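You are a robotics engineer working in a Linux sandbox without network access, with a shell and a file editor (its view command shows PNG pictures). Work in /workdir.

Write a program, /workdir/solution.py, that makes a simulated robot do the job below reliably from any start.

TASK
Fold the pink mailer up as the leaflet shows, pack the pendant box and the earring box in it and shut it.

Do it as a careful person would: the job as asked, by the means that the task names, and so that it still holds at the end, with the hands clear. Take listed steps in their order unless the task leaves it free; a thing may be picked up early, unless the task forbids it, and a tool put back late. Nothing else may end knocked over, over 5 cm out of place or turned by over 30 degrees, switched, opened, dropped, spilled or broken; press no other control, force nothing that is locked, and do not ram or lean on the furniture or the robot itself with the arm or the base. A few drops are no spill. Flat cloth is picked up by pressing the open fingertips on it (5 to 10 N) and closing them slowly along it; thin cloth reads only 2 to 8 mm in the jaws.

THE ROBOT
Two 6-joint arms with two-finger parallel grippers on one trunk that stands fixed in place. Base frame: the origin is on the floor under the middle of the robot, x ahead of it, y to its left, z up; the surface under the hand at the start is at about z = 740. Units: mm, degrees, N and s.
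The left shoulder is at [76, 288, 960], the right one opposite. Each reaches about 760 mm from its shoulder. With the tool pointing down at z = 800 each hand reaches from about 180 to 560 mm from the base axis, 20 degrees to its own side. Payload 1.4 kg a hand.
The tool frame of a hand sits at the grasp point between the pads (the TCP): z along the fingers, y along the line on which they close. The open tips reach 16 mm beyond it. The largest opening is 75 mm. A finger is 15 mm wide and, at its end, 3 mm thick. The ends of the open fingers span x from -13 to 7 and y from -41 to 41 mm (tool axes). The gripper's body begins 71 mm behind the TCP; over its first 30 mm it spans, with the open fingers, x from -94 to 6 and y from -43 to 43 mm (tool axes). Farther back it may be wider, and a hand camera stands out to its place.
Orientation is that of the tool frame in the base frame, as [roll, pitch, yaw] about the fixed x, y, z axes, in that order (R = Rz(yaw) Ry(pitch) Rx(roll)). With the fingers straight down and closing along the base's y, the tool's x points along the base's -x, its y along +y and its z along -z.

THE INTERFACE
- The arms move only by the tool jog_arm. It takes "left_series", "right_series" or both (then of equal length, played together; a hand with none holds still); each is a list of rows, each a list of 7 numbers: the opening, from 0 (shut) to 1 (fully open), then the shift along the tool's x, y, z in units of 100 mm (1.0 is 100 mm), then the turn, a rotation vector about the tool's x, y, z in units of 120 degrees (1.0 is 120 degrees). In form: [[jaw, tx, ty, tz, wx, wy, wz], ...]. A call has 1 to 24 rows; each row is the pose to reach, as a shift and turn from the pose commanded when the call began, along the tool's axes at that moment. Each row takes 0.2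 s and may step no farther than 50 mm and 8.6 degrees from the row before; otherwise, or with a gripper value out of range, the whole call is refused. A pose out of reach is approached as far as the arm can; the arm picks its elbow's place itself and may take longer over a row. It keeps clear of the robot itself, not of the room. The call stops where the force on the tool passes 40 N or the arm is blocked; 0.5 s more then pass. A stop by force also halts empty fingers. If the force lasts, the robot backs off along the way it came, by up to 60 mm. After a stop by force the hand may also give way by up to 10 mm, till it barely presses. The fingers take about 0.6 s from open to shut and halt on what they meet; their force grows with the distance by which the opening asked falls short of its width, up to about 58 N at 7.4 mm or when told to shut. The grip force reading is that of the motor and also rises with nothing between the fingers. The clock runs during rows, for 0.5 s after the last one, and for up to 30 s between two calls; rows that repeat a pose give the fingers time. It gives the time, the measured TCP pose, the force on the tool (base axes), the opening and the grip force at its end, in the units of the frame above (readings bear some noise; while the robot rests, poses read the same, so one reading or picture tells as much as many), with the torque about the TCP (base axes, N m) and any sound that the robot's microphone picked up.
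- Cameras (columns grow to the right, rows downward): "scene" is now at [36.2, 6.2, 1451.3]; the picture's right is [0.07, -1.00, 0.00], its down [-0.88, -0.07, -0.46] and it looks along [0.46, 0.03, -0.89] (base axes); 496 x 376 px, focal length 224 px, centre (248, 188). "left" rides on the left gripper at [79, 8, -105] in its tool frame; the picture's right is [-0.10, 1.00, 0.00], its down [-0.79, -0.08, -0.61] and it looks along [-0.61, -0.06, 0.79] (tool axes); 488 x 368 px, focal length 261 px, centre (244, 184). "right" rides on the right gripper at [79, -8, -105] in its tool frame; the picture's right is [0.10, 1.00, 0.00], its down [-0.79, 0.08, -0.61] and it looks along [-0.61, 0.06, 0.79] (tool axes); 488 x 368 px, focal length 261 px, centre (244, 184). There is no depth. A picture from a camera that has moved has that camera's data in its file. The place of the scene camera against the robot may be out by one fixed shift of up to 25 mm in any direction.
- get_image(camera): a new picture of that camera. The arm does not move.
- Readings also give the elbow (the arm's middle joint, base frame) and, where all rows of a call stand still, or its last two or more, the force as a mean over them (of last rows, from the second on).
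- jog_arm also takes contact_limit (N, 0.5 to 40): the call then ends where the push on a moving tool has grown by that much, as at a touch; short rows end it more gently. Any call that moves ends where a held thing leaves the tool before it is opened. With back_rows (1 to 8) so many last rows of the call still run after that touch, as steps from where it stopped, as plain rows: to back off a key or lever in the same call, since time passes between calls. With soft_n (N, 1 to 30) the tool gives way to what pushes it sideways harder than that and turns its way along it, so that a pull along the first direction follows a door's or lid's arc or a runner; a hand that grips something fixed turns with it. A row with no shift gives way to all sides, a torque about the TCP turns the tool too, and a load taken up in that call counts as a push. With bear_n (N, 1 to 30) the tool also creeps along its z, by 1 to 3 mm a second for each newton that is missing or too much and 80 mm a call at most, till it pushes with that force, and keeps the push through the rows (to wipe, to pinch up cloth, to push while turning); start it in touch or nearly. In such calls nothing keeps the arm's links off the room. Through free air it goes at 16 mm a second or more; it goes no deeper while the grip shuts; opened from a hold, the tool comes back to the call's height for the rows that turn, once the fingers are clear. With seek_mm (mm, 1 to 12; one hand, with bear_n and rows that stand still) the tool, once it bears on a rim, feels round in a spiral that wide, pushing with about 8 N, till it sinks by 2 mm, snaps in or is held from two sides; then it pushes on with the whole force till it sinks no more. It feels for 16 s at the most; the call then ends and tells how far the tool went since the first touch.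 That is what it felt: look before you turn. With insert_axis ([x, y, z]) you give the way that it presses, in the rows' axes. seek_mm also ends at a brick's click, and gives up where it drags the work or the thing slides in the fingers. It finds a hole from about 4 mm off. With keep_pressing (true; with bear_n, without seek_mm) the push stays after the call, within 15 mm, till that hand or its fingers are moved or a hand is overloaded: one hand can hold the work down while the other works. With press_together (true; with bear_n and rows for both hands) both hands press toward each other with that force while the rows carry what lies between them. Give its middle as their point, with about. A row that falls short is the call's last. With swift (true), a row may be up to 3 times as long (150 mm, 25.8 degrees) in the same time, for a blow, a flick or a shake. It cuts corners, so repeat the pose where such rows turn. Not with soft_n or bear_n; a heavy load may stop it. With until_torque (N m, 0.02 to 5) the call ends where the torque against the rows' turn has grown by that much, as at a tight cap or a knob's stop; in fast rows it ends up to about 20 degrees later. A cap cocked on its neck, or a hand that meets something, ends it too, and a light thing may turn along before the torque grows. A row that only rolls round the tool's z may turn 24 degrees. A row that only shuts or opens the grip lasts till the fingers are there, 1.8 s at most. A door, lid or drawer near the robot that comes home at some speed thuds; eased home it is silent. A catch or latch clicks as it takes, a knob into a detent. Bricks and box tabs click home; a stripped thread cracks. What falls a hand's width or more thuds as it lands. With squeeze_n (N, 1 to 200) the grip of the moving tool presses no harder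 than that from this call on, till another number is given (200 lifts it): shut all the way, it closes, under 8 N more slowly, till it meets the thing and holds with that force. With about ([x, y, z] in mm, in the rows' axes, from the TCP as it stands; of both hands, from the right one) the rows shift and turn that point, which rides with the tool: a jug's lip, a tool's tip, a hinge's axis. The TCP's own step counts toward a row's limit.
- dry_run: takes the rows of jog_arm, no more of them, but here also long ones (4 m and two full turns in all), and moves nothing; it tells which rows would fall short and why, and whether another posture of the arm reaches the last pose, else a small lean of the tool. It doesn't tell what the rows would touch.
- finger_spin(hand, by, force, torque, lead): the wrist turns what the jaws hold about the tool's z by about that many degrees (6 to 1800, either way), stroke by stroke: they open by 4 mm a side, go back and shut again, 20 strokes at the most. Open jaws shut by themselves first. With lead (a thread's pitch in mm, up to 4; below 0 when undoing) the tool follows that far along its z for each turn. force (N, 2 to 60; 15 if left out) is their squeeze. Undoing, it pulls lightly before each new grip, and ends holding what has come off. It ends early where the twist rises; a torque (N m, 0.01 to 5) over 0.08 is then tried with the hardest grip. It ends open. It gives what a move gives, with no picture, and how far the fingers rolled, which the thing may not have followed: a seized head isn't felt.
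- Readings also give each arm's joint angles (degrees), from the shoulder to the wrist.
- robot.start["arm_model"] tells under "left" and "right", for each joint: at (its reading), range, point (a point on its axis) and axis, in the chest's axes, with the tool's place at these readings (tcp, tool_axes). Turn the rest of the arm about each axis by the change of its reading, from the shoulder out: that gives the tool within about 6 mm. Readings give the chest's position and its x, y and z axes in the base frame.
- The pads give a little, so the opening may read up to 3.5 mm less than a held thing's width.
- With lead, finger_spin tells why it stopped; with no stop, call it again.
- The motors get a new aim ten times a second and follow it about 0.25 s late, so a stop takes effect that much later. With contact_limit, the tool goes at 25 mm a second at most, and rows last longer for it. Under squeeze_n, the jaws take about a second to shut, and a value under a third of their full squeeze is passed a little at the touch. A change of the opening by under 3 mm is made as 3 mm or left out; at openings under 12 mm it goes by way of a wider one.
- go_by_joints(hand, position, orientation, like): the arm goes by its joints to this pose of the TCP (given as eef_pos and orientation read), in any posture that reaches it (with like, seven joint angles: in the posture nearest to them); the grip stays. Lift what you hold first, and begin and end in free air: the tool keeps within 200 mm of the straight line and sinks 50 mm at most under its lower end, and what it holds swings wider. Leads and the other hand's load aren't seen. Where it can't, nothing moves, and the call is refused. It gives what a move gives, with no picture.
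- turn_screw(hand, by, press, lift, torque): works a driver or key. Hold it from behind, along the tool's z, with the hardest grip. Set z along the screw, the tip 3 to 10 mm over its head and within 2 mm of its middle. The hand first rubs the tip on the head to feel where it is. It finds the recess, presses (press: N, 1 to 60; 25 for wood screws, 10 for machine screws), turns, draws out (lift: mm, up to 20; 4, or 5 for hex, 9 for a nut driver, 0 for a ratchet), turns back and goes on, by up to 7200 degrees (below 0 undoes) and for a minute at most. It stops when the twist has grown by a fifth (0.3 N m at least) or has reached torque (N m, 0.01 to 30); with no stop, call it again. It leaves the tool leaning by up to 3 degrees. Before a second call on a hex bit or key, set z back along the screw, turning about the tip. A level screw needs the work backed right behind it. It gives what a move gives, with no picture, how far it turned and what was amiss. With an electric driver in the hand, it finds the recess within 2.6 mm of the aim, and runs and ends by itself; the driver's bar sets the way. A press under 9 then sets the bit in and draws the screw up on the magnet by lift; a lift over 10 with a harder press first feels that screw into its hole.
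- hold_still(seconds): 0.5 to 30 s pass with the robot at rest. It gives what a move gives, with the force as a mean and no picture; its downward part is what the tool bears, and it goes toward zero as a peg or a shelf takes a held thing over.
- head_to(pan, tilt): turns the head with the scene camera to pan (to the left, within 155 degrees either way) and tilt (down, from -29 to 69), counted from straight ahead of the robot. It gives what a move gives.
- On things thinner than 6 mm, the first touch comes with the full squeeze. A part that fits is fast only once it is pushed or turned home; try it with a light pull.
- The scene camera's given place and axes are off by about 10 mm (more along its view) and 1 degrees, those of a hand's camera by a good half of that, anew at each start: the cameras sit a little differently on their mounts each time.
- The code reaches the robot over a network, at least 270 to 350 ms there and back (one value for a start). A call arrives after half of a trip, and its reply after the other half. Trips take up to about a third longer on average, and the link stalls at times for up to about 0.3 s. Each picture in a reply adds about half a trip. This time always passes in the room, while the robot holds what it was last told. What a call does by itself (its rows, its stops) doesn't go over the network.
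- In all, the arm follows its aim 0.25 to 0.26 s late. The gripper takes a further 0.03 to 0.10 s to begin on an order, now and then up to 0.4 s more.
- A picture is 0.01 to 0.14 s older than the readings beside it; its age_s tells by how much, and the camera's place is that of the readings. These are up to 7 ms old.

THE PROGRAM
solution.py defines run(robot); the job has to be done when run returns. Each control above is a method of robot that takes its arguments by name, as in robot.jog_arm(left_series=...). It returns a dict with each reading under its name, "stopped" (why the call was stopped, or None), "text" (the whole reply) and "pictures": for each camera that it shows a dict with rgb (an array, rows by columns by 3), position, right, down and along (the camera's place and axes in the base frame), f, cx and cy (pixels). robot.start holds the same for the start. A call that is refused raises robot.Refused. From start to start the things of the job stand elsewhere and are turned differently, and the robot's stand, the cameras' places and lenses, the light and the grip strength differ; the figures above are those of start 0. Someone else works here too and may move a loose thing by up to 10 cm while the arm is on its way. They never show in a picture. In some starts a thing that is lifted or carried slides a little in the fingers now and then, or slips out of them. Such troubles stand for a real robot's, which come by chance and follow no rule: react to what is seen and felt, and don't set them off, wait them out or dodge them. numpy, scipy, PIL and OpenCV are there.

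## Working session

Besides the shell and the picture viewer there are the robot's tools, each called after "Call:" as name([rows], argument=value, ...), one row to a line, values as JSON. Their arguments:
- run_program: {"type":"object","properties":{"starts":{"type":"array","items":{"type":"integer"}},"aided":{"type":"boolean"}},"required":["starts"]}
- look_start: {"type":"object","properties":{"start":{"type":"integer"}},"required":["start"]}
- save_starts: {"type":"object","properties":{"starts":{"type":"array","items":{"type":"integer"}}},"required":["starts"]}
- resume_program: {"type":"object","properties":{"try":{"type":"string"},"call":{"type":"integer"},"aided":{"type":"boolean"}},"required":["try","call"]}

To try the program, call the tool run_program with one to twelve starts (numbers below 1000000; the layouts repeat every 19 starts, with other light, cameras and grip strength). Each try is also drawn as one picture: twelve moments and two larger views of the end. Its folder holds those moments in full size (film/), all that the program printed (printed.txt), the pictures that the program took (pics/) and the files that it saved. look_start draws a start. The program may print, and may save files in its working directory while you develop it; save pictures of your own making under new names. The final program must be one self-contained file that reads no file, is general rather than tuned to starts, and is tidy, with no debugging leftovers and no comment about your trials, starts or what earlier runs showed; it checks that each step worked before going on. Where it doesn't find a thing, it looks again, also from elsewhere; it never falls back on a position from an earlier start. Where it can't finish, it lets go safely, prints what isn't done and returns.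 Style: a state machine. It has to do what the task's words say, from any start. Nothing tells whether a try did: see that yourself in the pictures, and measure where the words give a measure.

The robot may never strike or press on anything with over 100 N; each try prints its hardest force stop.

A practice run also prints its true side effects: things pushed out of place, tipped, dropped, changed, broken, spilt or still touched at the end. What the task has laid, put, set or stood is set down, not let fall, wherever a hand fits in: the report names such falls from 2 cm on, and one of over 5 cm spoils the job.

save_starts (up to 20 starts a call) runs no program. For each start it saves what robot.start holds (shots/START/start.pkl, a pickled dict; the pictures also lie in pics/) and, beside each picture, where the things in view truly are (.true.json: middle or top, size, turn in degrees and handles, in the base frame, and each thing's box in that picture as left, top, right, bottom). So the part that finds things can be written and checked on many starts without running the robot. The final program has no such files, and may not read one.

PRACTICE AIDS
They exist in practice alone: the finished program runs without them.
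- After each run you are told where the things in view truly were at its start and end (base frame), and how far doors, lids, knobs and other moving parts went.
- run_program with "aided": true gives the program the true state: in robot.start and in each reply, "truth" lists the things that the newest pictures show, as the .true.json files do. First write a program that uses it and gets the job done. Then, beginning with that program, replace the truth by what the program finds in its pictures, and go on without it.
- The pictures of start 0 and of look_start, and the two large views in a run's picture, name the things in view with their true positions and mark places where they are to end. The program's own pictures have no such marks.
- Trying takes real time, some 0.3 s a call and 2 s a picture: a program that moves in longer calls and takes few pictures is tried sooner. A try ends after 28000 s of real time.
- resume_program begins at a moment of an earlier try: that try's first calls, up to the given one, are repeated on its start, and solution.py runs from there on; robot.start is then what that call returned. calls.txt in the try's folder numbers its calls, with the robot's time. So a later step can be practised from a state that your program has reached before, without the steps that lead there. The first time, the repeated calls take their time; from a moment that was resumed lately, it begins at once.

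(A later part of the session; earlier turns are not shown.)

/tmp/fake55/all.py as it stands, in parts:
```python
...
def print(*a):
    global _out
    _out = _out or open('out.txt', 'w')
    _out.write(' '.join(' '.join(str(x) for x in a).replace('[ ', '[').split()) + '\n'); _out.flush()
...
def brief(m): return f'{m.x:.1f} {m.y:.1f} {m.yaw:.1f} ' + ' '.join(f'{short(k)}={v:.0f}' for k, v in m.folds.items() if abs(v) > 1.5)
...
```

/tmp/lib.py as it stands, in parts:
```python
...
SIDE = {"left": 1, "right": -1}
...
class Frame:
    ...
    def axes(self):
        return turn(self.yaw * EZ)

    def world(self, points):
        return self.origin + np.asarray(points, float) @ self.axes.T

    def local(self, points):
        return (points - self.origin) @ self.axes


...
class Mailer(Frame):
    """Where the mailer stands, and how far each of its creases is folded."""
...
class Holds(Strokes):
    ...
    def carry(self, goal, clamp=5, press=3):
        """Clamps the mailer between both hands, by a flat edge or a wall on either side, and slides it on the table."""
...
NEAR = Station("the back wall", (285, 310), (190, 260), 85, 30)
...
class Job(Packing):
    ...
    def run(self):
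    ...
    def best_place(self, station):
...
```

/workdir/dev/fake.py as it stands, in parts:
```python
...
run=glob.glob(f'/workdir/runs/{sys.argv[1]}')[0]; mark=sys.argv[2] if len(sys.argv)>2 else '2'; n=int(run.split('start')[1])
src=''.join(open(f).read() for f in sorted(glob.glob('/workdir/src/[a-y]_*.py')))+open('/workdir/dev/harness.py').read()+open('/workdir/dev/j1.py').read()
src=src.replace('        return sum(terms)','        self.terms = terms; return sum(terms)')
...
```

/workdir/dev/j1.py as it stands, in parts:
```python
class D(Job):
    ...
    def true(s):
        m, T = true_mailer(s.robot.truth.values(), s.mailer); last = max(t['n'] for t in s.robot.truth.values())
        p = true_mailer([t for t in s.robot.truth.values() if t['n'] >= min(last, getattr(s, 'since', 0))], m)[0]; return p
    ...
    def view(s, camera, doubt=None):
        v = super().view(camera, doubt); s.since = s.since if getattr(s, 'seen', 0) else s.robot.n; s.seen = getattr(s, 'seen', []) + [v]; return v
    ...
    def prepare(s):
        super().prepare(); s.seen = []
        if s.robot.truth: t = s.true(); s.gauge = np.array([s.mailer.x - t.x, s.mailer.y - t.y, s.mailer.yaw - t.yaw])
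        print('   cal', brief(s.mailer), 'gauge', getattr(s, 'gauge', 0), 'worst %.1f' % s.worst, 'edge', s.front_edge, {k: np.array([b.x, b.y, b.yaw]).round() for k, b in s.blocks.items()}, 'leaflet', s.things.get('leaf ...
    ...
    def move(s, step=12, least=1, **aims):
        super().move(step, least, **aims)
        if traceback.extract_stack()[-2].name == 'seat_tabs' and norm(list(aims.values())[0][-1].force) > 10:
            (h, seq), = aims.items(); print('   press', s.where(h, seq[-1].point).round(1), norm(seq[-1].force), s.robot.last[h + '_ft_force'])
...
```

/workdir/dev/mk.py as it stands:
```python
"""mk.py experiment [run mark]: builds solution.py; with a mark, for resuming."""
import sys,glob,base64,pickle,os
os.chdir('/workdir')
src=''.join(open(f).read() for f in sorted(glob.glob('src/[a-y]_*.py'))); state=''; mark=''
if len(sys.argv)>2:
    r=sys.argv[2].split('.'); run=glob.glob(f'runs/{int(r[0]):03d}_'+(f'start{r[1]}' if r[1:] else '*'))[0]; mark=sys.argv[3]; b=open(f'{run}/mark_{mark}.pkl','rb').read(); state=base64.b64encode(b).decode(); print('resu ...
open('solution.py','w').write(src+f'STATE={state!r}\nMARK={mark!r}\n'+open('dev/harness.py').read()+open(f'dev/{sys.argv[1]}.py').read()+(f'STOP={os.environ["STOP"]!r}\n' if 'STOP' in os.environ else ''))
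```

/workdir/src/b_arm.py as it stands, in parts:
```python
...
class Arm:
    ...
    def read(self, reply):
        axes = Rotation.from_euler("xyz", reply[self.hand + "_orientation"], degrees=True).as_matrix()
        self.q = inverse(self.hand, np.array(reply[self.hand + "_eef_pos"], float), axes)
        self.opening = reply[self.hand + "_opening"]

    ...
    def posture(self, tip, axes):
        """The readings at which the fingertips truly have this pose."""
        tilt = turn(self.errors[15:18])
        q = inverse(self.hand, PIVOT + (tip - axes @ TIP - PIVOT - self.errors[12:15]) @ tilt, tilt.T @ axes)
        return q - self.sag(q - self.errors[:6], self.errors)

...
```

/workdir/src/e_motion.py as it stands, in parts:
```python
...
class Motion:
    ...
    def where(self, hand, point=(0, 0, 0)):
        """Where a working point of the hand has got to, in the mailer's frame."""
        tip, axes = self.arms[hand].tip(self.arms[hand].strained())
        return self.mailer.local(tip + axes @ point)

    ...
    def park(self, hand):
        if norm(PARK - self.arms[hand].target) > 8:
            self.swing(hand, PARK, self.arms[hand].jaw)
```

```bash
cd /workdir && cat dev/j1.py; sed -n 1,200p src/e_motion.py
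```

```text
class D(Job):
    """logs"""
    def true(s):
        m, T = true_mailer(s.robot.truth.values(), s.mailer); last = max(t['n'] for t in s.robot.truth.values())
        p = true_mailer([t for t in s.robot.truth.values() if t['n'] >= min(last, getattr(s, 'since', 0))], m)[0]; return p
    def accept(s, hand, costs):
        s.costs = np.minimum(costs, 999).round().astype(int)
        if max(costs) > 25: print(f'   plan {hand[0]} cost', s.costs)
        super().accept(hand, costs)
    def view(s, camera, doubt=None):
        v = super().view(camera, doubt); s.since = s.since if getattr(s, 'seen', 0) else s.robot.n; s.seen = getattr(s, 'seen', []) + [v]; return v
    def report(s, tag):
        fits = ' '.join('%.3f/%d' % (a, b / 1000) for a, b in (v.misfit(s.mailer) for v in s.seen)); s.seen = []
        if not s.robot.truth: return print('  ', tag, fits, brief(s.mailer))
        t = s.true(); fresh = {k.replace('pink mailer ', '') for k, v in s.robot.truth.items() if v['n'] >= s.since}
        g = getattr(s, 'gauge', np.zeros(3)); d = np.array([s.mailer.x - t.x, s.mailer.y - t.y, s.mailer.yaw - t.yaw]) - g
        if tag == 'glance' and norm(d * [1, 1, 2]) < 3.5 and max(map(float, re.findall(r'(\S+)/', fits))) < .02: return
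        print('  ', tag, fits, 'at', np.array([s.mailer.x, s.mailer.y, s.mailer.yaw]).round(), 'off', d, *([f'{short(k)}={s.mailer.folds[k]:.0f}' + (f'({t.folds[k]:.0f})' if abs(s.mailer.folds[k] - t.folds[k]) > 2.5 and k in fresh else '') for k in CREASES if (abs(t.folds[k]) > 2 or abs(s.mailer.folds[k]) > 2) and k not in s.fixed] if tag == 'look' else []))
    def look(s, hand, unsure):
        s.seen = []
        try: super().look(hand, unsure)
        finally: s.report('look')
    def glance(s, hand):
        s.seen = []
        try: super().glance(hand)
        finally: s.report('glance')
    def relocate(s):
        s.seen = []; super().relocate(); s.report('relocate')
    def fit_errors(s, *a):
        s.worst = super().fit_errors(*a); return s.worst
    def prepare(s):
        super().prepare(); s.seen = []
        if s.robot.truth: t = s.true(); s.gauge = np.array([s.mailer.x - t.x, s.mailer.y - t.y, s.mailer.yaw - t.yaw])
        print('   cal', brief(s.mailer), 'gauge', getattr(s, 'gauge', 0), 'worst %.1f' % s.worst, 'edge', s.front_edge, {k: np.array([b.x, b.y, b.yaw]).round() for k, b in s.blocks.items()}, 'leaflet', s.things.get('leaflet', np.zeros((1, 4)))[:, 0].min().round())
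    def bear_down(s, hand, aim, kind, *a):
        if kind == 'pin': print('   pin at', aim.place[:2])
        super().bear_down(hand, aim, kind, *a)
    def move(s, step=12, least=1, **aims):
        super().move(step, least, **aims)
        if traceback.extract_stack()[-2].name == 'seat_tabs' and norm(list(aims.values())[0][-1].force) > 10:
            (h, seq), = aims.items(); print('   press', s.where(h, seq[-1].point).round(1), norm(seq[-1].force), s.robot.last[h + '_ft_force'])
    def push(s, *a):
        lag = super().push(*a); print('   lag %.1f' % lag); return lag
    def grip(s, hand, jaw, squeeze=FULL_SQUEEZE):
        o = super().grip(hand, jaw, squeeze)
        if jaw == 0 and o > 1: print(f'   grip {hand[0]} {o}')
        return o
    def note(s, b):
        super().note(b); t = s.robot.truth.get(b.name)
        if t and s.calibrated: print('   box', b.name, np.array([b.x, b.y, b.yaw, b.floor]), 'true', np.array(t['centre']) + np.r_[s.gauge[:2], 0], t['yaw'], t.get('tilt'), 'local', s.mailer.local(b.centre))
    def measure_slip(s):
        try: super().measure_slip()
        finally:
            c = s.cargo; t = s.robot.truth.get(c.name); tip, axes = s.arms[c.hand].tip()
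            print('   slip', c.slip, t and ((np.array(t['centre']) + np.r_[s.gauge[:2], 0] - tip) @ axes - c.put.point) @ c.put.axes.T + c.put.place - vec(*SLOTS[c.name], CARD + 9))
    def perform(s, state):
        if not state.name.startswith('see'):
            s.k = getattr(s, 'k', 0) + 1; s.attempts[state.name] -= 1; s.k -= 1; save_mark(s, str(s.k + 1)); s.k += 1; s.attempts[state.name] += 1
            print(f'{s.k} {state.name} [call {s.robot.n} t {s.robot.last.get("time", 0):.0f} cpu {time.process_time():.0f}]')
            if STOP and re.search(STOP, state.name) or s.attempts[state.name] > REPEATS: raise SystemError('stop')
        for h, hold in s.holds.items():
            if hold.kind != 'pin' and hold.place is not None and norm(s.where(h) - hold.place) > 5: print('   hold off', h, hold.kind, s.where(h) - hold.place)
        if getattr(s, 'troubles', 0) > TROUBLES: raise SystemError('stop')
        super().perform(state)
    def recover(s, state, trouble):
        s.troubles = getattr(s, 'troubles', 0) + 1; print('  !!', [f.name for f in traceback.extract_tb(trouble.__traceback__)][3:]); super().recover(state, trouble)
_resume = Arm.resume
def resume(a):
    lag = a.command - a.q - PLAY * a.drift - a.trim; c = _resume(a)
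    if c: print('   resync', a.hand[0], lag)
    return c
Arm.resume = resume
def body(s):
    s.troubles = 0; s.run()
def run(robot): launch(robot, D, body)
STOP, TROUBLES, REPEATS = '', 5, 4
# ---------------------------------------------------------------- moving the arms

ROBOT_BODY = np.r_[balls(sheet(vec(100, -430, 880), 62 * EX, 860 * EY, 25), 14),
                   balls(sheet(vec(150, -430, 780), 70 * EZ, 860 * EY, 25), 23)]
MOST_ROWS = 24
FULL_SQUEEZE = 200
MOST_LEAD = 100.0    # a command farther ahead of the hand counts as blocked
PARK = np.array([-22.0, 8, 100, 66, 90, -8])


@dataclass
class Aim:
    """A pose for a hand, in the mailer's frame."""
    place: np.ndarray          # where the working point is to be
    axes: np.ndarray
    jaw: float = 0.0           # opening in mm
    force: tuple = (0, 0, 0)   # what the working point is to push with
    point: tuple = (0, 0, 0)   # the working point, from midway between the tips, in the tool's axes
    folds: dict = field(default_factory=dict)  # the creases that stand otherwise by then

    def moved(self, shift, **changes):
        return replace(self, place=np.add(self.place, shift), **changes)

    def pushing(self, force):
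        return replace(self, force=force)

    def slack(self):
        return replace(self, force=(0, 0, 0))

    def drawn_back(self, distance, **changes):
        return self.moved(-distance * self.axes[:, 2], **changes)

    def tip(self, mailer):
        return mailer.world(self.place - self.axes @ self.point), mailer.axes @ self.axes


class Motion:
    """Moves the soft arms: each command leads its target by the friction and the load to be expected."""

    def __init__(self, robot):
        self.robot = robot
        self.arms = {hand: Arm(hand, robot.start) for hand in SIDE}
        self.mailer = None
        self.things = {}  # balls that outline the other things on the table
        self.clicks = 0   # how many clicks the microphone has picked up
        self.chance = np.random.default_rng(0)

    # -- commands

    def jog(self, series, **options):
        """Plays (joint command, opening) rows of equal number for one hand or both."""
        rows, arguments = self.divided(series), {}
        before = {hand: (arm.command, arm.q) for hand, arm in self.arms.items()}
        for hand in rows:
            arm, (commands, jaws) = self.arms[hand], zip(*rows[hand][:MOST_ROWS])
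            start, chain = Chain(hand, arm.command), Chain(hand, commands)
            shifts, turns = (chain.tcp - start.tcp) @ start.axes / 100, rotvec(start.axes.T @ chain.axes) / 120
            arguments[hand + "_series"] = np.c_[np.clip(np.array(jaws) / OPEN, 0, 1), shifts, turns].tolist()
            arm.adrift |= arm.asked < arm.opening - 1 < max(jaws)
            arm.command, arm.jaw, arm.asked = commands[-1], jaws[-1], jaws[-1]
        reply, done = self.robot.jog_arm(**arguments, **options), MOST_ROWS
        for arm in self.arms.values():
            arm.read(reply)
        self.clicks += "".join(re.findall(r"heard: .*", reply["text"])).count("click")
        slip = re.search(r"row (\d+).*left the tool", reply["stopped"] or "")
        short = re.search(r"(\w+) hand out of reach.*?row (\d+).*?short by (?!0\.0 mm and \d\.)([\d.]+)",
                          reply["text"])
        if slip:
            done = int(slip[1])
            for hand in rows:
                self.arms[hand].command = self.arms[hand].q
                rows[hand] += rows[hand][-1:]
            self.press_again(rows, before)
        elif short:
            for hand in rows:
                commands = [before[hand][0]] + [q for q, _ in rows[hand][:int(short[2])]]
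                self.arms[hand].fall_short(*commands[-2:], float(short[3]) * (hand == short[1]))
            raise (Crowded if "other arm" in reply["text"] else Trouble)(f"the {short[1]} hand fell short of its aim")
        elif reply["stopped"]:
            for hand in rows:
                self.arms[hand].halt()
            self.press_again(rows, before)
            raise Trouble(f"an arm stopped: {reply['stopped']}")
        if len(rows[hand]) > done:
            self.jog({hand: rest[done:] for hand, rest in rows.items()}, **options)

    def divided(self, series):
        """The rows, with more between them wherever a step would be too long."""
        rows, last = {hand: [] for hand in series}, {hand: self.arms[hand].command for hand in series}
        for step in zip(*series.values()):
            ends = [Chain(hand, [last[hand], q]) for hand, (q, _) in zip(series, step)]
            parts = 1 + int(max(max(norm(c.tcp[1] - c.tcp[0]) / 45, norm(rotvec(c.axes[0].T @ c.axes[1])) / 8)
                                for c in ends))
            for hand, (q, jaw) in zip(series, step):
                rows[hand] += [(between, jaw) for between in np.linspace(last[hand], q, parts + 1)[1:]]
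                last[hand] = q
        return rows

    def press_again(self, moved, before):
        """A stop also sets the resting arm's command to where that arm stood, which takes its push away."""
        for hand in set(SIDE) - set(moved):
            arm = self.arms[hand]
            command, arm.command = before[hand]
            if arm.push.any():
                self.jog({hand: [(q, arm.jaw) for q in np.linspace(arm.command, command, 5)[1:]]})

    def lead(self, hand, targets, jaws, pushes):
        arm, rows = self.arms[hand], []
        if (joint_margin(np.array(targets)) < np.minimum(1, joint_margin(arm.target) - .5)).any():
            raise Trouble(f"the {hand} hand cannot reach its aim")
        for q, jaw, push in zip(targets, jaws, pushes):
            arm.drift = np.clip(arm.drift + (q - arm.target) / .1, -1, 1)
            arm.target, arm.push = q, push
            rows.append((q + PLAY * arm.drift + arm.trim + push * (1 / STIFFNESS + FLEX), jaw))
        return rows

    def torques(self, hand, q, aim):
        """Torques for the aim's push, or for as much of it as keeps the command near and off the robot's body."""
        chain = Chain(hand, q)
        push = chain.torques(chain.tcp + chain.axes @ (TIP + aim.point), self.mailer.axes @ aim.force)
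        pushes = np.linspace(0, 1, 21)[:, None] * push
        commands = q + pushes * (1 / STIFFNESS + FLEX)
        room = self.arms[hand].clearance(commands, aim.jaw, ROBOT_BODY).min(0)
        able = (room >= min(room[0], 0)) & (norm(Chain(hand, commands).tcp - chain.tcp) < MOST_LEAD)
        return pushes[able][-1]

    def move(self, step=12, least=1, **aims):
        """Takes one hand or both through their aims in straight lines, `step` mm a row."""
        series = {hand: [] for hand in aims}
        for ends in zip(*aims.values()):
            legs = [(self.arms[hand].tip(self.arms[hand].target), aim.tip(self.mailer))
                    for hand, aim in zip(aims, ends)]
            count = max(least, *(int(max(norm(b[0] - a[0]), 3 * norm(rotvec(a[1].T @ b[1]))) / step) + 1
                                 for a, b in legs))
            share = np.linspace(0, 1, count + 1)[1:, None]
            for hand, aim, (a, b) in zip(aims, ends, legs):
                arm = self.arms[hand]
                targets = arm.posture(a[0] + share * (b[0] - a[0]), a[1] @ turn(share * rotvec(a[1].T @ b[1])))
                push = self.torques(hand, targets[-1], aim)
                series[hand] += self.lead(hand, targets, arm.jaw + share[:, 0] * (aim.jaw - arm.jaw),
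                                          arm.push + share * (push - arm.push))
                arm.jaw = aim.jaw
        self.jog(series)

    def grip(self, hand, jaw, squeeze=FULL_SQUEEZE):
        self.arms[hand].squeeze = squeeze
        self.jog({hand: [(self.arms[hand].command, jaw)]}, squeeze_n=squeeze)
        return self.arms[hand].opening

    def settle(self, hand, within=1.2):
        """In free air, trims away what friction has left between the target and the readings."""
        arm = self.arms[hand]
        for _ in range(4):
            if norm(arm.tip()[0] - arm.tip(arm.target)[0]) < within:
                return
            miss, changed = arm.target - arm.q, arm.resume()
            off = np.abs(miss) > .08
            arm.drift = np.where(off, np.clip(arm.drift + 1.2 * np.sign(miss), -1, 1), arm.drift)
            arm.trim = np.clip(arm.trim + .7 * miss * off * (not changed), -1.2, 1.2)
            self.jog({hand: self.lead(hand, [arm.target], [arm.jaw], [arm.push])})

    def where(self, hand, point=(0, 0, 0)):
        """Where a working point of the hand has got to, in the mailer's frame."""
        tip, axes = self.arms[hand].tip(self.arms[hand].strained())
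        return self.mailer.local(tip + axes @ point)

    def now(self, hand):
        """The aim at which the hand stays as it is, without pushing."""
        tip, axes = self.arms[hand].tip(self.arms[hand].target)
        return Aim(self.mailer.local(tip), self.mailer.axes.T @ axes, self.arms[hand].jaw)

    def drive(self, hand, aims, most=4.0, within=3.0):
        """Goes through aims against a load, pushing up to `most` N harder wherever the hand lags."""
        arm, extra = self.arms[hand], 0.0
        for aim in aims:
            way = np.array(aim.force) / max(norm(aim.force), 1e-6)
            for _ in range(3):
                self.move(step=7, least=2, **{hand: [replace(aim, force=aim.force + extra * way)]})
                lag, spent = (aim.place - self.where(hand, aim.point)) @ way, extra >= most
                chain = Chain(hand, arm.q)
                levers = chain.torques(chain.tcp + chain.axes @ TIP, self.mailer.axes @ way)
                give = levers ** 2 @ np.radians(1000 / STIFFNESS + 1000 * FLEX)
                extra = np.clip(extra + .8 * lag / (give + .5), -norm(aim.force) / 2, most)
                if lag < within or spent:
                    break

    def insist(self, most, within, step, **aims):
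        """Goes to one aim a hand, and aims up to `most` mm beyond while the hands lag."""
        shift = np.zeros(3)
        for _ in range(3):
            self.move(step=step, least=3, **{hand: [aim.moved(shift)] for hand, aim in aims.items()})
            lag = np.mean([aim.place - self.where(hand, aim.point) for hand, aim in aims.items()], 0)
            if norm(lag) < within:
                break
            shift = (shift + .8 * lag) * min(1, most / norm(shift + .8 * lag))

    # -- free moves

    def posture(self, hand, aim):
        return self.arms[hand].posture(*aim.tip(self.mailer))
```

```bash
cd /workdir && sed -n 1,84p src/i_folds.py; sed -n 133,153p src/g_strokes.py; sed -n 141,180p src/f_watch.py
```

```text
# ---------------------------------------------------------------- the folds

class Folds(Holds):
    """The strokes that fold the mailer. Each is done by one hand, while the other holds if need be."""

    # -- getting under the flat card

    def hook(self, hand, edge, azimuth, angle=30, press=20):
        """One fingertip pins the card behind a crease while the other draws the panel's edge up."""
        out, axis, half = heading(azimuth), heading(azimuth + 90), 37.0

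        def aim(axes, swing=0, width=half, force=0, share=1.0, jaw=None):
            way = np.sign(axes[:, 1] @ out)
            pin = corner(axes, -EZ) * EX - way * width * EY
            point, axes = pin + way * width * (1 - share) * EY, turn(-swing * axis) @ axes
            place = vec(*edge, CARD) - 2 * half * out + axes @ (point - pin)
            return Aim(place, axes, 2 * width if jaw is None else jaw, -force * EZ, point)

        ways = list(itertools.product(range(-30, 31, 10), (90, -90)))
        starts = [turn(2.4 * axis) @ turn(tilt * out) @ tool(azimuth + side) for tilt, side in ways]
        axes = self.best(hand, [[aim(axes, swing, force=press) for swing in (0, angle)] for axes in starts],
                         bias=[(tilt / 15) ** 2 for tilt, _ in ways])[0].axes
        feeler = aim(axes, -2, share=-1).moved(2.6 * EZ)
        self.approach(hand, feeler.moved(7 * out + 30 * EZ), feeler.moved(7 * out + 3 * EZ), within=1.2)
        self.move(least=3, **{hand: [feeler.moved(7 * out, force=-2.5 * EZ),
                                     feeler.moved(-3 * out, force=-2.5 * (EZ + out))]})
        shift = (self.where(hand, feeler.point) - feeler.place) * [1, 1, 0]
        self.move(least=2, **{hand: [aim(axes, force=force, share=share).moved(shift)
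                                     for force, share in ((press / 2, .2), (press, .6))]})
        self.grip(hand, 0, 7)
        for swing, rows in ((0, 4), (4, 10), *((swing, 2) for swing in np.linspace(4, angle, 5)[1:])):
            width = min(half, self.arms[hand].opening / 2)
            self.move(step=24, least=rows, **{hand: [aim(axes, swing, width, press, jaw=0).moved(shift)]})
        self.grip(hand, OPEN)
        self.move(**{hand: [aim(axes, .6 * angle).moved(shift), aim(axes, .5 * angle).moved(shift + 45 * EZ)]})

    def scoop(self, name, edge, depth, axes):
        """Aims that slip one finger under a panel's raised edge, tilt the panel and close on it."""
        jaw, edge, out, folds = 24, vec(*edge, 0), PANELS[name].outward, {name: 40}
        lower = corner(axes, -EZ) * EX - np.sign(axes[2, 1]) * jaw / 2 * EY
        held = self.mailer.folded(folds).place(name, edge - depth * out + CARD / 2 * EZ)
        aim = Aim(edge + 7 * out + FINGER * abs(axes[2, 1]) * EZ, axes, jaw, point=lower)
        return [aim, aim.moved(-13 * out + 1.5 * EZ), Aim(held, axes, jaw, EZ - out, lower, folds),
                Aim(held, axes, CARD + 2, EZ - out, lower * EX, folds)]

    def lift(self, hand, name, edge, depth, wall, grips, force, squeeze, pins):
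        """Slips under a hooked panel, grips it and swings it up with its wall.

        The best of the `grips` is taken: a skew at the start, and how far the card turns between the pads after that.
        """
        options = []
        for skew, twist in grips:
            aims = self.scoop(name, edge, depth, tool(180, 50, 90 * SIDE[hand]) @ turn(skew * EY))
            for angle, share in ((13, 1), (30, 1), (50, 1), (70, 1), (96, 1), (70, 0), (50, 0)):
                folds = {**aims[3].folds, wall: angle, **({"lid": 6} if wall == "back wall" else {})}
                aim = self.riding(aims[3], name, aims[3].folds, folds)
                aims.append(replace(aim, jaw=0, axes=aim.axes @ turn(twist * angle / 90 * EY),
                                    force=share * force * self.mailer.folded(folds).frames[name][0][:, 2]))
            options.append(aims)
        aims = self.best(hand, options, [name])
        self.pin(OTHER[hand], pins, aims[2::2], wall, 100)
        self.approach(hand, aims[0].moved(25 * EZ), aims[0].moved(5 * EZ), within=1.2)
        self.move(least=4, **{hand: [aims[0].moved(-3 * EZ, force=-1.5 * EZ)]})
        shift = (self.where(hand, aims[0].point) - aims[0].place) * EZ
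        self.move(least=2, **{hand: [aims[0].moved(shift + 2 * EZ)]})
        self.settle(hand, 1)
        self.move(step=4, least=2, **{hand: [aim.moved(shift) for aim in aims[1:4]]})
        self.grip(hand, 0, squeeze)
        self.move(step=10, **{hand: aims[4:]})
        self.move(least=3, **{hand: [replace(aims[-1], jaw=40), aims[-1].drawn_back(50, jaw=40)]})

    # -- the back and front walls

    def lift_back_wall(self):
        self.lift("left", "left lid wing", (180, 131.3), depth=25, wall="back wall", force=2, squeeze=5,
                  grips=itertools.product((-35, -25, -15, -5), (30, 45, 60, 75)),
                  pins=list(itertools.product((-45, -30, -15), (-45, -20, 0))))

    def lift_front_wall(self):
        self.lift("right", "right front ear", (-104, -130), depth=35, wall="front wall", force=4, squeeze=20,
                  grips=itertools.product((-10, 0, 10, 20), (-30, -45, -60, -75)),
                  pins=list(itertools.product((-5, 5), (45, 20, 0))))

    def push_back_wall(self, hand, deep):
    def approach(self, hand, *aims, within=2.0):
        """Travels to the first aim, checks from there where the mailer is, and comes to rest at the last."""
        self.travel(hand, aims[0])
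        self.glance(hand)
        self.move(**{hand: aims[-1:]})
        self.settle(hand, within)

    def push(self, hand, marks, touched, rest):
        """Pushes a panel through the marks, and lets it spring back. At the mark `rest` it has left the fingers.

        Gives how far the fingers stayed short of the last mark.
        """
        aims = self.plan(hand, marks, touched)
        self.approach(hand, aims[0], within=2.5)
        self.move(step=7, **{hand: aims[1:]})
        lag = (aims[-1].place - self.where(hand, aims[-1].point)) @ marks[-1].way
        back = aims[-2:rest:-1] + [aims[rest].moved(-max(8 - marks[rest].gap, 0) * marks[rest].way)]
        self.move(step=14, **{hand: [aim.slack() for aim in back]})
        return lag


    def touch(self, hand, lean):
        """Touches the blank lightly. Gives the readings there, and the point of the tool that touched."""
        leans, places = (10, 25, 35, 45, 55), list(itertools.product((-40, 0, 40), range(-180, 181, 60)))
        aims = [Aim(vec(*place, CARD), axes, point=corner(axes, -EZ)) for place in places
                for axes in (self.mailer.axes.T @ tool(180, angle, 125 * SIDE[hand]) for angle in leans)]
        postures = np.array([self.posture(hand, aim) for aim in aims])
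        room = np.minimum(3 * joint_margin(postures), self.arms[hand].clearance(postures, 0, ROBOT_BODY)[1])
        aim = aims[np.argmax(np.minimum(room, 50) - np.tile(np.abs(np.subtract(leans, lean)), len(places)) / 2)]
        self.travel(hand, aim.moved(30 * EZ))
        self.move(step=5, least=3, **{hand: [aim.moved(3 * EZ), aim.moved(-3 * EZ, force=-2.5 * EZ)]})
        touched = self.arms[hand].strained(), TIP + aim.point
        self.move(**{hand: [aim.moved(35 * EZ)]})
        return touched

    def fit_errors(self, sightings, touches):
        """Fits both arms' errors and the blank's pose to the sightings and touches. Gives the worst miss, in sigmas."""
        pose = np.array([self.mailer.x, self.mailer.y, self.mailer.yaw])

        def misses(x):
            mailer, found = Mailer(*x[:3]), [(x[:3] - pose) / [40, 40, 4], x[3:] / np.tile(ERROR_SIZES, 2)]
            for arm, errors in zip(self.arms.values(), x[3:].reshape(2, -1)):
                if sightings[arm.hand]:
                    q, places, axes, whiten = map(np.array, zip(*sightings[arm.hand]))
                    place, turns = arm.camera(q, errors)
                    off = np.c_[places - mailer.local(place), rotvec(axes @ turns.transpose(0, 2, 1) @ mailer.axes)]
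                    found.append(np.einsum("nij,nj->ni", whiten, off).ravel())
                if touches[arm.hand]:
                    q, points = map(np.array, zip(*touches[arm.hand]))
                    tcp, axes = arm.frame(q, errors)
                    found.append((tcp[:, 2] + dot(axes[:, 2], points) - TABLE - CARD) / .4)
            return np.concatenate(found)

        fit = least_squares(misses, np.r_[pose, *(arm.errors for arm in self.arms.values())], loss="soft_l1", f_scale=2)
        self.mailer = Mailer(*fit.x[:3])
        for arm, errors in zip(self.arms.values(), fit.x[3:].reshape(2, -1)):
            arm.errors = errors
        return np.abs(fit.fun).max()

    # -- the mailer, as it is folded
```

```bash
cd /workdir && cat > dev/j2.py <<'E'
exec_j1 = None
E
python3 - <<'E'
s=open('/workdir/dev/j1.py').read()
s=s.replace("""        super().move(step, least, **aims)
""","""        if traceback.extract_stack()[-2].name == 'carry' and len(aims['left']) == 7:
            for i in range(7):
                super().move(step, least, **{h: a[i:i + 1] for h, a in aims.items()}); s.tips(f'  {i}', {h: a[i] for h, a in aims.items()}); s.robot.get_image(camera='right')
                t = s.true(); print('      true', np.array([t.x, t.y, t.yaw]) + s.gauge, [t.local(s.mailer.world(s.where(h, aims[h][i].point)) - np.r_[s.gauge[:2], 0]) for h in SIDE])
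            return
        super().move(step, least, **aims)
        if len(aims) == 2: s.tips(traceback.extract_stack()[-2].name, {h: a[-1] for h, a in aims.items()})
""")
s=s.replace("""    def push(s, *a):""","""    def tips(s, tag, aims): print('   ', tag, *[f'{h[0]} {s.where(h, a.point) - a.place} F {s.robot.last[h + "_ft_force"]}' for h, a in aims.items()])
    def clamping(s, *a):
        r = super().clamping(*a); print('   clamp', {h: (a.place, a.axes[:, 2] * 10, s.posture(h, a).round()) for h, a in r.items()}); return r
    def push(s, *a):""")
open('/workdir/dev/j2.py','w').write(s)
E
STOP=hook python3 dev/mk.py j2 136.62 2
```

```text
resume 136_start62 call 79
```

Call:
resume_program(try="136_start62", call=79, aided=true)

```text
start 62: the program ran to its end; ended at 268 s after 24 calls; force stops 0; side effects: none; picture: runs/144_start62/film.png
truly, at the start (base frame, mm): pink mailer middle [367.0, 188.0, 741.0], turned -124.0 degrees; pendant box middle [294.0, -219.0, 757.0], turned 175.0 degrees; pink mailer inside top [370.0, 186.0, 743.0], turned -124.0 degrees; earring box middle [304.0, -114.0, 757.0], turned 175.0 degrees; pink mailer right front ear middle [237.0, 144.0, 741.0], turned to -0.0 degrees (shut 90.0, open 0.0); pink mailer front wall middle [296.0, 235.0, 741.0], turned to 0.0 degrees (shut 90.0, open 0.0); pink mailer right outer wall middle [300.0, 88.0, 741.0], turned to -0.0 degrees (shut 90.0, open 0.0); pink mailer right wall top middle [281.0, 59.0, 741.0], turned to 0.0 degrees (shut 90.0, open 0.0); pink mailer right inner wall middle [262.0, 31.0, 741.0], turned to 0.0 degrees (shut 90.0, open 0.0); pink mailer right back ear middle [377.0, 51.0, 741.0], turned to 0.0 degrees (shut 90.0, open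 0.0); pink mailer back wall middle [438.0, 140.0, 741.0], turned to -0.0 degrees (shut 90.0, open 0.0); pink mailer left front ear middle [358.0, 325.0, 741.0], turned to -0.0 degrees (shut 90.0, open 0.0); pink mailer left outer wall middle [434.0, 288.0, 741.0], turned to -0.0 degrees (shut 90.0, open 0.0); pink mailer left back ear middle [497.0, 232.0, 741.0], turned to 0.0 degrees (shut 90.0, open 0.0); pink mailer left wall top middle [453.0, 317.0, 741.0], turned to 0.0 degrees (shut 90.0, open 0.0); pink mailer right lid wing middle [453.0, 10.0, 741.0], turned to 0.0 degrees (shut 90.0, open 0.0)
truly, at the end (base frame, mm): pink mailer middle [328.0, 192.0, 742.0], turned -88.0 degrees; pendant box middle [294.0, -219.0, 757.0], turned 175.0 degrees; pink mailer inside top [332.0, 192.0, 743.0], turned -88.0 degrees; earring box middle [304.0, -114.0, 757.0], turned 175.0 degrees; pink mailer left back ear middle [408.0, 303.0, 742.0], turned to 0.1 degrees (shut 90.0, open 0.0); pink mailer left outer wall middle [324.0, 312.0, 742.0], turned to 0.0 degrees (shut 90.0, open 0.0); pink mailer left wall top middle [323.0, 347.0, 742.0], turned to 0.0 degrees (shut 90.0, open 0.0); pink mailer back wall middle [413.0, 195.0, 741.0], turned to -0.0 degrees (shut 90.0, open 0.0); pink mailer left lid wing middle [494.0, 298.0, 742.0], turned to 0.0 degrees (shut 90.0, open 0.0); pink mailer left inner wall middle [321.0, 381.0, 742.0], turned to -0.0 degrees (shut 90.0, open 0.0); pink mailer left front ear middle [240.0, 298.0, 742.0], turned to 0.0 degrees (shut 90.0, open 0.0); pink mailer lid middle [497.0, 197.0, 741.0], turned to 0.0 degrees (shut 90.0, open 0.0); pink mailer front wall middle [242.0, 189.0, 742.0], turned to 0.0 degrees (shut 90.0, open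 0.0); pink mailer right back ear middle [415.0, 86.0, 742.0], turned to 0.1 degrees (shut 90.0, open 0.0); pink mailer tuck flap middle [577.0, 200.0, 742.0], turned to -0.0 degrees (shut 90.0, open 0.0); pink mailer right outer wall middle [331.0, 72.0, 742.0], turned to 0.0 degrees (shut 90.0, open 0.0)
truly, parts that move: pink mailer right front ear turns from 90 (shut) to 0 (open) degrees: -0 at the start, -0 to -0 on the way, 0 at the end; pink mailer front wall turns from 90 (shut) to 0 (open) degrees: 0 at the start, 0 to 0 on the way, 0 at the end; pink mailer right outer wall turns from 90 (shut) to 0 (open) degrees: -0 at the start, -0 to -0 on the way, 0 at the end; pink mailer right wall top turns from 90 (shut) to 0 (open) degrees: 0 at the start, 0 to 0 on the way, -0 at the end; pink mailer right inner wall turns from 90 (shut) to 0 (open) degrees: 0 at the start, 0 to 0 on the way, -0 at the end; pink mailer right back ear turns from 90 (shut) to 0 (open) degrees: 0 at the start, 0 to 0.1 on the way, 0.1 at the end; pink mailer back wall turns from 90 (shut) to 0 (open) degrees: -0 at the start, -0 to -0 on the way, -0 at the end; pink mailer left front ear turns from 90 (shut) to 0 (open) degrees: -0 at the start, -0 to -0 on the way, 0 at the end
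```

```bash
cd /workdir && cat runs/144_start62/out.txt
```

```text
2 move the mailer to work on the back wall [call 79 t 229 cpu 0]
clamp {'left': (array([78. , 136.5, 0. ]), array([-0. , -1.9, -9.8]), array([ 4., 65., 58., 60., 80., -34.])), 'right': (array([ 78. , -136.5, 0. ]), array([0. , 1.9, -9.8]), array([43., 43., 99., 25., 88., 77.]))}
carry l [-1.3 0.1 1.2] F [0.0, -0.4, 5.5] r [-3.5 -10.3 0.6] F [-2.8, -2.6, 6.8]
carry l [2. 2.5 1.9] F [8.6, 5.4, 0.8] r [0.3 -1.2 -0.1] F [-5.3, -8.0, 4.2]
0 l [0.9 0.5 1.5] F [10.6, 3.7, 1.8] r [-1.7 -5.7 -0.6] F [-6.8, -5.6, 4.7]
true [345.8 191.9 -29.5] [array([78.3, 138.3, 1.5]), array([ 79.1, -140.8, -0.6])]
1 l [2.3 -0.3 1.7] F [10.7, 3.6, 2.5] r [-3.1 -6.9 -0.6] F [-7.8, -8.8, 4.6]
true [340.8 192.4 -25.8] [array([78. , 138.2, 1.7]), array([ 77.7, -140.7, -0.6])]
2 l [5.2 -1.2 1.1] F [7.3, 2.7, 5.2] r [-4.3 -7.9 -0.4] F [-7.6, -9.3, 4.5]
true [336.5 193. -22.4] [array([77.8, 137.9, 1.1]), array([ 76.5, -139.9, -0.4])]
3 l [3.9 -1.2 1.6] F [5.7, 3.6, 2.0] r [-2.4 -7.2 -0.5] F [-5.7, -8.4, 4.2]
true [330. 193. -17.1] [array([79.9, 137.8, 1.6]), array([ 76.2, -139.3, -0.5])]
4 l [1.8 -2. 1.2] F [2.7, 3.0, 0.4] r [-0.1 -6.5 -0.2] F [-4.8, -8.3, 6.4]
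true [324.9 193.1 -12. ] [array([79.4, 137.2, 1.2]), array([ 75.6, -139.2, -0.2])]
5 l [2.9 -2.1 1.6] F [5.4, 3.3, 3.8] r [2.9 -5.6 -0.2] F [-4.6, -9.1, 3.7]
true [322.5 193.5 -8.1] [array([76.7, 137.4, 1.6]), array([ 76.3, -138.8, -0.2])]
6 l [2.1 -2.5 1. ] F [1.7, 2.5, 6.5] r [4.2 -3.6 -0.4] F [-7.3, -11.4, 2.0]
true [314.1 193.2 -1. ] [array([86.1, 134.9, 1. ]), array([ 73.9, -139.8, -0.4])]
insist l [1.2 -3.4 1.5] F [7.5, 2.4, 2.5] r [6.5 -1.7 -0.4] F [-7.9, -13.1, 2.5]
carry l [1. 0.3 0.2] F [5.1, 1.6, -1.3] r [0.2 -0.6 -1.3] F [0.0, 0.1, -0.4]
look 0.000/60 at [312. 193. 2.] off [-0.7 -1.2 0. ]
3 hook the left lid wing [call 103 t 267 cpu 2]
STOPPED
END cpu 1 wall 25 calls 103
```

```bash
cd /workdir && python3 - <<'E'
s=open('/workdir/dev/j2.py').read()
s=s.replace("if traceback.extract_stack()[-2].name == 'carry' and len(aims['left']) == 7:","if getattr(s, 'split', 0) and traceback.extract_stack()[-2].name == 'carry' and len(aims['left']) == 7:")
s=s.replace("""        if len(aims) == 2: s.tips(""","""        if len(aims) == 2 and s.loud and len(aims['left']) in (2, 7): s.tips(""")
s=s.replace("r = super().clamping(*a); print('   clamp', {h: (a.place, a.axes[:, 2] * 10, s.posture(h, a).round()) for h, a in r.items()}); return r","r = super().clamping(*a); s.loud and print('   clamp', *[(a.place, a.axes[:, 2] * 10) for h, a in r.items()]); return r")
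s=s.replace("""    s.troubles = 0; s.run()""","""    s.troubles = 0; s.loud = 0
    if not s.calibrated: s.prepare()
    home = s.mailer; goal = s.best_place(NEAR)
    def find():
        for h in SIDE: s.park(h)
        s.seen = []; s.view('scene'); t = s.true(); s.mailer = Mailer(*(np.array([t.x, t.y, t.yaw]) + s.gauge)); print('  true', brief(t))
    for k in range(LOOPS):
        for target in goal, home:
            s.loud = target is goal
            for _ in range(3):
                try: s.carry(target, **(OPTS if s.loud else dict(press=6)))
                except Trouble as t: print('trouble', t)
                find(); s.loud = 0
                if abs(s.mailer.yaw - target.yaw) < 7: break
""")
s+="LOOPS, OPTS = 6, {}\n"
open('/workdir/dev/j2.py','w').write(s)
E
python3 dev/mk.py j2 136.62 2
```

```text
resume 136_start62 call 79
```

Call:
resume_program(try="136_start62", call=79, aided=true)

```text
start 62: the program ran to its end; ended at 660 s after 162 calls; force stops 0; side effects: none; picture: runs/145_start62/film.png
truly, at the start (base frame, mm): pink mailer middle [367.0, 188.0, 741.0], turned -124.0 degrees; pendant box middle [294.0, -219.0, 757.0], turned 175.0 degrees; pink mailer inside top [370.0, 186.0, 743.0], turned -124.0 degrees; earring box middle [304.0, -114.0, 757.0], turned 175.0 degrees; pink mailer right front ear middle [237.0, 144.0, 741.0], turned to -0.0 degrees (shut 90.0, open 0.0); pink mailer front wall middle [296.0, 235.0, 741.0], turned to 0.0 degrees (shut 90.0, open 0.0); pink mailer right outer wall middle [300.0, 88.0, 741.0], turned to -0.0 degrees (shut 90.0, open 0.0); pink mailer right wall top middle [281.0, 59.0, 741.0], turned to 0.0 degrees (shut 90.0, open 0.0); pink mailer right inner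 wall middle [262.0, 31.0, 741.0], turned to 0.0 degrees (shut 90.0, open 0.0); pink mailer right back ear middle [377.0, 51.0, 741.0], turned to 0.0 degrees (shut 90.0, open 0.0); pink mailer back wall middle [438.0, 140.0, 741.0], turned to -0.0 degrees (shut 90.0, open 0.0); pink mailer left front ear middle [358.0, 325.0, 741.0], turned to -0.0 degrees (shut 90.0, open 0.0); pink mailer left outer wall middle [434.0, 288.0, 741.0], turned to -0.0 degrees (shut 90.0, open 0.0); pink mailer left back ear middle [497.0, 232.0, 741.0], turned to 0.0 degrees (shut 90.0, open 0.0); pink mailer left wall top middle [453.0, 317.0, 741.0], turned to 0.0 degrees (shut 90.0, open 0.0); pink mailer right lid wing middle [453.0, 10.0, 741.0], turned to 0.0 degrees (shut 90.0, open 0.0)
truly, at the end (base frame, mm): pink mailer middle [374.0, 184.0, 741.0], turned -123.0 degrees; pendant box middle [294.0, -226.0, 757.0], turned 178.0 degrees; pink mailer inside top [377.0, 181.0, 743.0], turned -123.0 degrees; earring box middle [299.0, -121.0, 757.0], turned 178.0 degrees; pink mailer left front ear middle [362.0, 321.0, 742.0], turned to 0.0 degrees (shut 90.0, open 0.0); pink mailer left wall top middle [458.0, 314.0, 742.0], turned to 0.0 degrees (shut 90.0, open 0.0); pink mailer left inner wall middle [477.0, 342.0, 742.0], turned to -0.0 degrees (shut 90.0, open 0.0); pink mailer left outer wall middle [439.0, 284.0, 742.0], turned to 0.0 degrees (shut 90.0, open 0.0); pink mailer front wall middle [302.0, 230.0, 742.0], turned to 0.0 degrees (shut 90.0, open 0.0); order board middle [296.0, -177.0, 744.0], turned 178.0 degrees; pink mailer left back ear middle [504.0, 229.0, 742.0], turned to 0.1 degrees (shut 90.0, open 0.0); pink mailer right front ear middle [244.0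, 138.0, 742.0], turned to 0.1 degrees (shut 90.0, open 0.0); pink mailer back wall middle [446.0, 137.0, 742.0], turned to 0.0 degrees (shut 90.0, open 0.0); pink mailer right outer wall middle [309.0, 83.0, 742.0], turned to 0.0 degrees (shut 90.0, open 0.0); pink mailer left lid wing middle [571.0, 175.0, 742.0], turned to 0.1 degrees (shut 90.0, open 0.0); pink mailer right wall top middle [290.0, 54.0, 742.0], turned to 0.0 degrees (shut 90.0, open 0.0)
truly, parts that move: pink mailer right front ear turns from 90 (shut) to 0 (open) degrees: -0 at the start, -0 to 0.1 on the way, 0.1 at the end; pink mailer front wall turns from 90 (shut) to 0 (open) degrees: 0 at the start, 0 to 0 on the way, 0 at the end; pink mailer right outer wall turns from 90 (shut) to 0 (open) degrees: -0 at the start, -0 to 0.1 on the way, 0 at the end; pink mailer right wall top turns from 90 (shut) to 0 (open) degrees: 0 at the start, 0 to 0.1 on the way, 0 at the end; pink mailer right inner wall turns from 90 (shut) to 0 (open) degrees: 0 at the start, 0 to 0.1 on the way, 0 at the end; pink mailer right back ear turns from 90 (shut) to 0 (open) degrees: 0 at the start, 0 to 0.6 on the way, 0.3 at the end; pink mailer back wall turns from 90 (shut) to 0 (open) degrees: -0 at the start, -0 to -0 on the way, 0 at the end; pink mailer left front ear turns from 90 (shut) to 0 (open) degrees: -0 at the start, -0 to -0 on the way, 0 at the end
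```

```bash
cd /workdir && cat runs/145_start62/out.txt
```

```text
clamp (array([78. , 136.5, 0. ]), array([-0. , -1.9, -9.8])) (array([ 78. , -136.5, 0. ]), array([0. , 1.9, -9.8]))
carry l [-2.4 -37.4 2.6] F [4.9, 0.9, -0.2] r [6.5 44.5 14.4] F [-0.8, -1.5, 1.0]
carry l [-7.5 -38.1 2. ] F [0.7, -0.4, 1.5] r [-2. 50.8 10.8] F [-7.3, -4.9, 1.6]
true 291.3 159.9 -15.7
true 331.4 195.7 1.4
true 372.8 180.2 -32.1
clamp (array([78. , 136.5, 0. ]), array([-0. , -1.9, -9.8])) (array([ 78. , -136.5, 0. ]), array([0. , 1.9, -9.8]))
carry l [2.2 -1.3 1.8] F [1.1, 5.3, 1.8] r [-0.1 -4.7 -0.4] F [-7.1, -8.9, 5.1]
carry l [4.4 -0.2 1.5] F [8.1, 2.2, 2.4] r [1.7 -4.8 -0.6] F [-6.7, -10.4, 3.3]
true 326.3 195.8 -0.6
true 372.8 183.2 -32.3
clamp (array([78. , 136.5, 0. ]), array([0.9, -1.9, -9.8])) (array([ 78. , -136.5, 0. ]), array([0. , 1.9, -9.8]))
carry l [1.1 -0.2 2.3] F [9.4, 6.4, 2.5] r [1.5 -3.5 0. ] F [-2.3, -4.8, 3.5]
carry l [8.2 0.4 2.1] F [7.3, 3.3, 0.4] r [1.7 -6.2 -0.5] F [-7.7, -12.0, 5.3]
true 329.3 197.1 -0.7
true 370.7 181.3 -31.1
clamp (array([78. , 136.5, 0. ]), array([0.9, -1.9, -9.8])) (array([ 78. , -136.5, 0. ]), array([0. , 1.9, -9.8]))
carry l [0.4 -4.7 1.8] F [1.3, 4.6, 3.9] r [0.7 -8. -0.2] F [-1.6, -4.5, 4.5]
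carry l [5.8 -1.5 2.1] F [7.6, 4.1, 2.3] r [1.5 -6.6 -0.5] F [-4.8, -8.7, 1.6]
true 328.1 196.2 -0.6
true 370.1 180.6 -31.5
clamp (array([78. , 136.5, 0. ]), array([-0. , -1.9, -9.8])) (array([ 78. , -136.5, 0. ]), array([0. , 1.9, -9.8]))
carry l [-1.2 -33.8 2.7] F [-1.8, 1.2, 1.5] r [6.8 43.4 10.9] F [-2.4, -3.6, 0.7]
carry l [-5.6 -37. 2.1] F [4.1, -2.1, 2.3] r [0.8 53. 13.3] F [-5.9, -4.5, 1.2]
true 292.2 157.5 -14.5
true 332.8 194.4 2.2
true 373.9 180.9 -32.3
clamp (array([78. , 136.5, 0. ]), array([-0. , -1.9, -9.8])) (array([ 78. , -136.5, 0. ]), array([0. , 1.9, -9.8]))
carry l [1.8 3.1 1.5] F [4.9, 5.7, 2.8] r [2. -0.1 -0.2] F [-4.6, -7.2, 5.0]
carry l [3.4 -0.3 1.4] F [6.6, 3.4, 0.5] r [1.5 -4.7 -0.6] F [-6.1, -8.9, 1.7]
true 325.7 196.1 -0.7
true 374.0 183.7 -32.9
END cpu 11 wall 187 calls 241
```

```bash
cd /workdir && sed -i 's/^LOOPS, OPTS = .*/LOOPS, OPTS = 14, dict(press=5)/; s/len(aims\[.left.\]) in (2, 7): s.tips/len(aims["left"]) == 7: s.tips/; s/s.loud and print(.   clamp/0 and print(\x27   clamp/' dev/j2.py && python3 dev/mk.py j2 136.62 2
```

```text
resume 136_start62 call 79
```

Call:
resume_program(try="136_start62", call=79, aided=true)

```text
start 62: the program ran to its end; ended at 1238 s after 377 calls; force stops 1, the hardest at 40 N; side effects: none; picture: runs/146_start62/film.png
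truly, at the start (base frame, mm): pink mailer middle [367.0, 188.0, 741.0], turned -124.0 degrees; pendant box middle [294.0, -219.0, 757.0], turned 175.0 degrees; pink mailer inside top [370.0, 186.0, 743.0], turned -124.0 degrees; earring box middle [304.0, -114.0, 757.0], turned 175.0 degrees; pink mailer right front ear middle [237.0, 144.0, 741.0], turned to -0.0 degrees (shut 90.0, open 0.0); pink mailer front wall middle [296.0, 235.0, 741.0], turned to 0.0 degrees (shut 90.0, open 0.0); pink mailer right outer wall middle [300.0, 88.0, 741.0], turned to -0.0 degrees (shut 90.0, open 0.0); pink mailer right wall top middle [281.0, 59.0, 741.0], turned to 0.0 degrees (shut 90.0, open 0.0); pink mailer right inner wall middle [262.0, 31.0, 741.0], turned to 0.0 degrees (shut 90.0, open 0.0); pink mailer right back ear middle [377.0, 51.0, 741.0], turned to 0.0 degrees (shut 90.0, open 0.0); pink mailer back wall middle [438.0, 140.0, 741.0], turned to -0.0 degrees (shut 90.0, open 0.0); pink mailer left front ear middle [358.0, 325.0, 741.0], turned to -0.0 degrees (shut 90.0, open 0.0); pink mailer left outer wall middle [434.0, 288.0, 741.0], turned to -0.0 degrees (shut 90.0, open 0.0); pink mailer left back ear middle [497.0, 232.0, 741.0], turned to 0.0 degrees (shut 90.0, open 0.0); pink mailer left wall top middle [453.0, 317.0, 741.0], turned to 0.0 degrees (shut 90.0, open 0.0); pink mailer right lid wing middle [453.0, 10.0, 741.0], turned to 0.0 degrees (shut 90.0, open 0.0)
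truly, at the end (base frame, mm): pink mailer middle [374.0, 179.0, 742.0], turned -120.0 degrees; pendant box middle [293.0, -233.0, 757.0], turned -180.0 degrees; pink mailer inside top [377.0, 177.0, 743.0], turned -120.0 degrees; earring box middle [293.0, -128.0, 757.0], turned -180.0 degrees; pink mailer left front ear middle [355.0, 315.0, 742.0], turned to 0.0 degrees (shut 90.0, open 0.0); pink mailer left inner wall middle [468.0, 342.0, 742.0], turned to -0.0 degrees (shut 90.0, open 0.0); pink mailer left wall top middle [451.0, 313.0, 742.0], turned to 0.0 degrees (shut 90.0, open 0.0); pink mailer left outer wall middle [434.0, 283.0, 741.0], turned to -0.0 degrees (shut 90.0, open 0.0); pink mailer front wall middle [300.0, 221.0, 742.0], turned to 0.0 degrees (shut 90.0, open 0.0); order board middle [292.0, -185.0, 744.0], turned -179.0 degrees; pink mailer left back ear middle [501.0, 231.0, 742.0], turned to 0.1 degrees (shut 90.0, open 0.0); pink mailer right front ear middle [246.0, 127.0, 742.0], turned to 0.0 degrees (shut 90.0, open 0.0); pink mailer back wall middle [448.0, 136.0, 741.0], turned to 0.0 degrees (shut 90.0, open 0.0); pink mailer right outer wall middle [314.0, 75.0, 742.0], turned to 0.0 degrees (shut 90.0, open 0.0); pink mailer left lid wing middle [571.0, 181.0, 742.0], turned to 0.1 degrees (shut 90.0, open 0.0); pink mailer right wall top middle [296.0, 45.0, 742.0], turned to 0.0 degrees (shut 90.0, open 0.0)
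truly, parts that move: pink mailer right front ear turns from 90 (shut) to 0 (open) degrees: -0 at the start, -0 to 0.1 on the way, 0 at the end; pink mailer front wall turns from 90 (shut) to 0 (open) degrees: 0 at the start, 0 to 0 on the way, 0 at the end; pink mailer right outer wall turns from 90 (shut) to 0 (open) degrees: -0 at the start, -0 to 0.2 on the way, 0 at the end; pink mailer right wall top turns from 90 (shut) to 0 (open) degrees: 0 at the start, 0 to 0.1 on the way, 0 at the end; pink mailer right inner wall turns from 90 (shut) to 0 (open) degrees: 0 at the start, 0 to 0 on the way, -0 at the end; pink mailer right back ear turns from 90 (shut) to 0 (open) degrees: 0 at the start, 0 to 1.5 on the way, 0.5 at the end; pink mailer back wall turns from 90 (shut) to 0 (open) degrees: -0 at the start, -0 to 0.1 on the way, 0 at the end; pink mailer left front ear turns from 90 (shut) to 0 (open) degrees: -0 at the start, -0 to -0 on the way, 0 at the end
```

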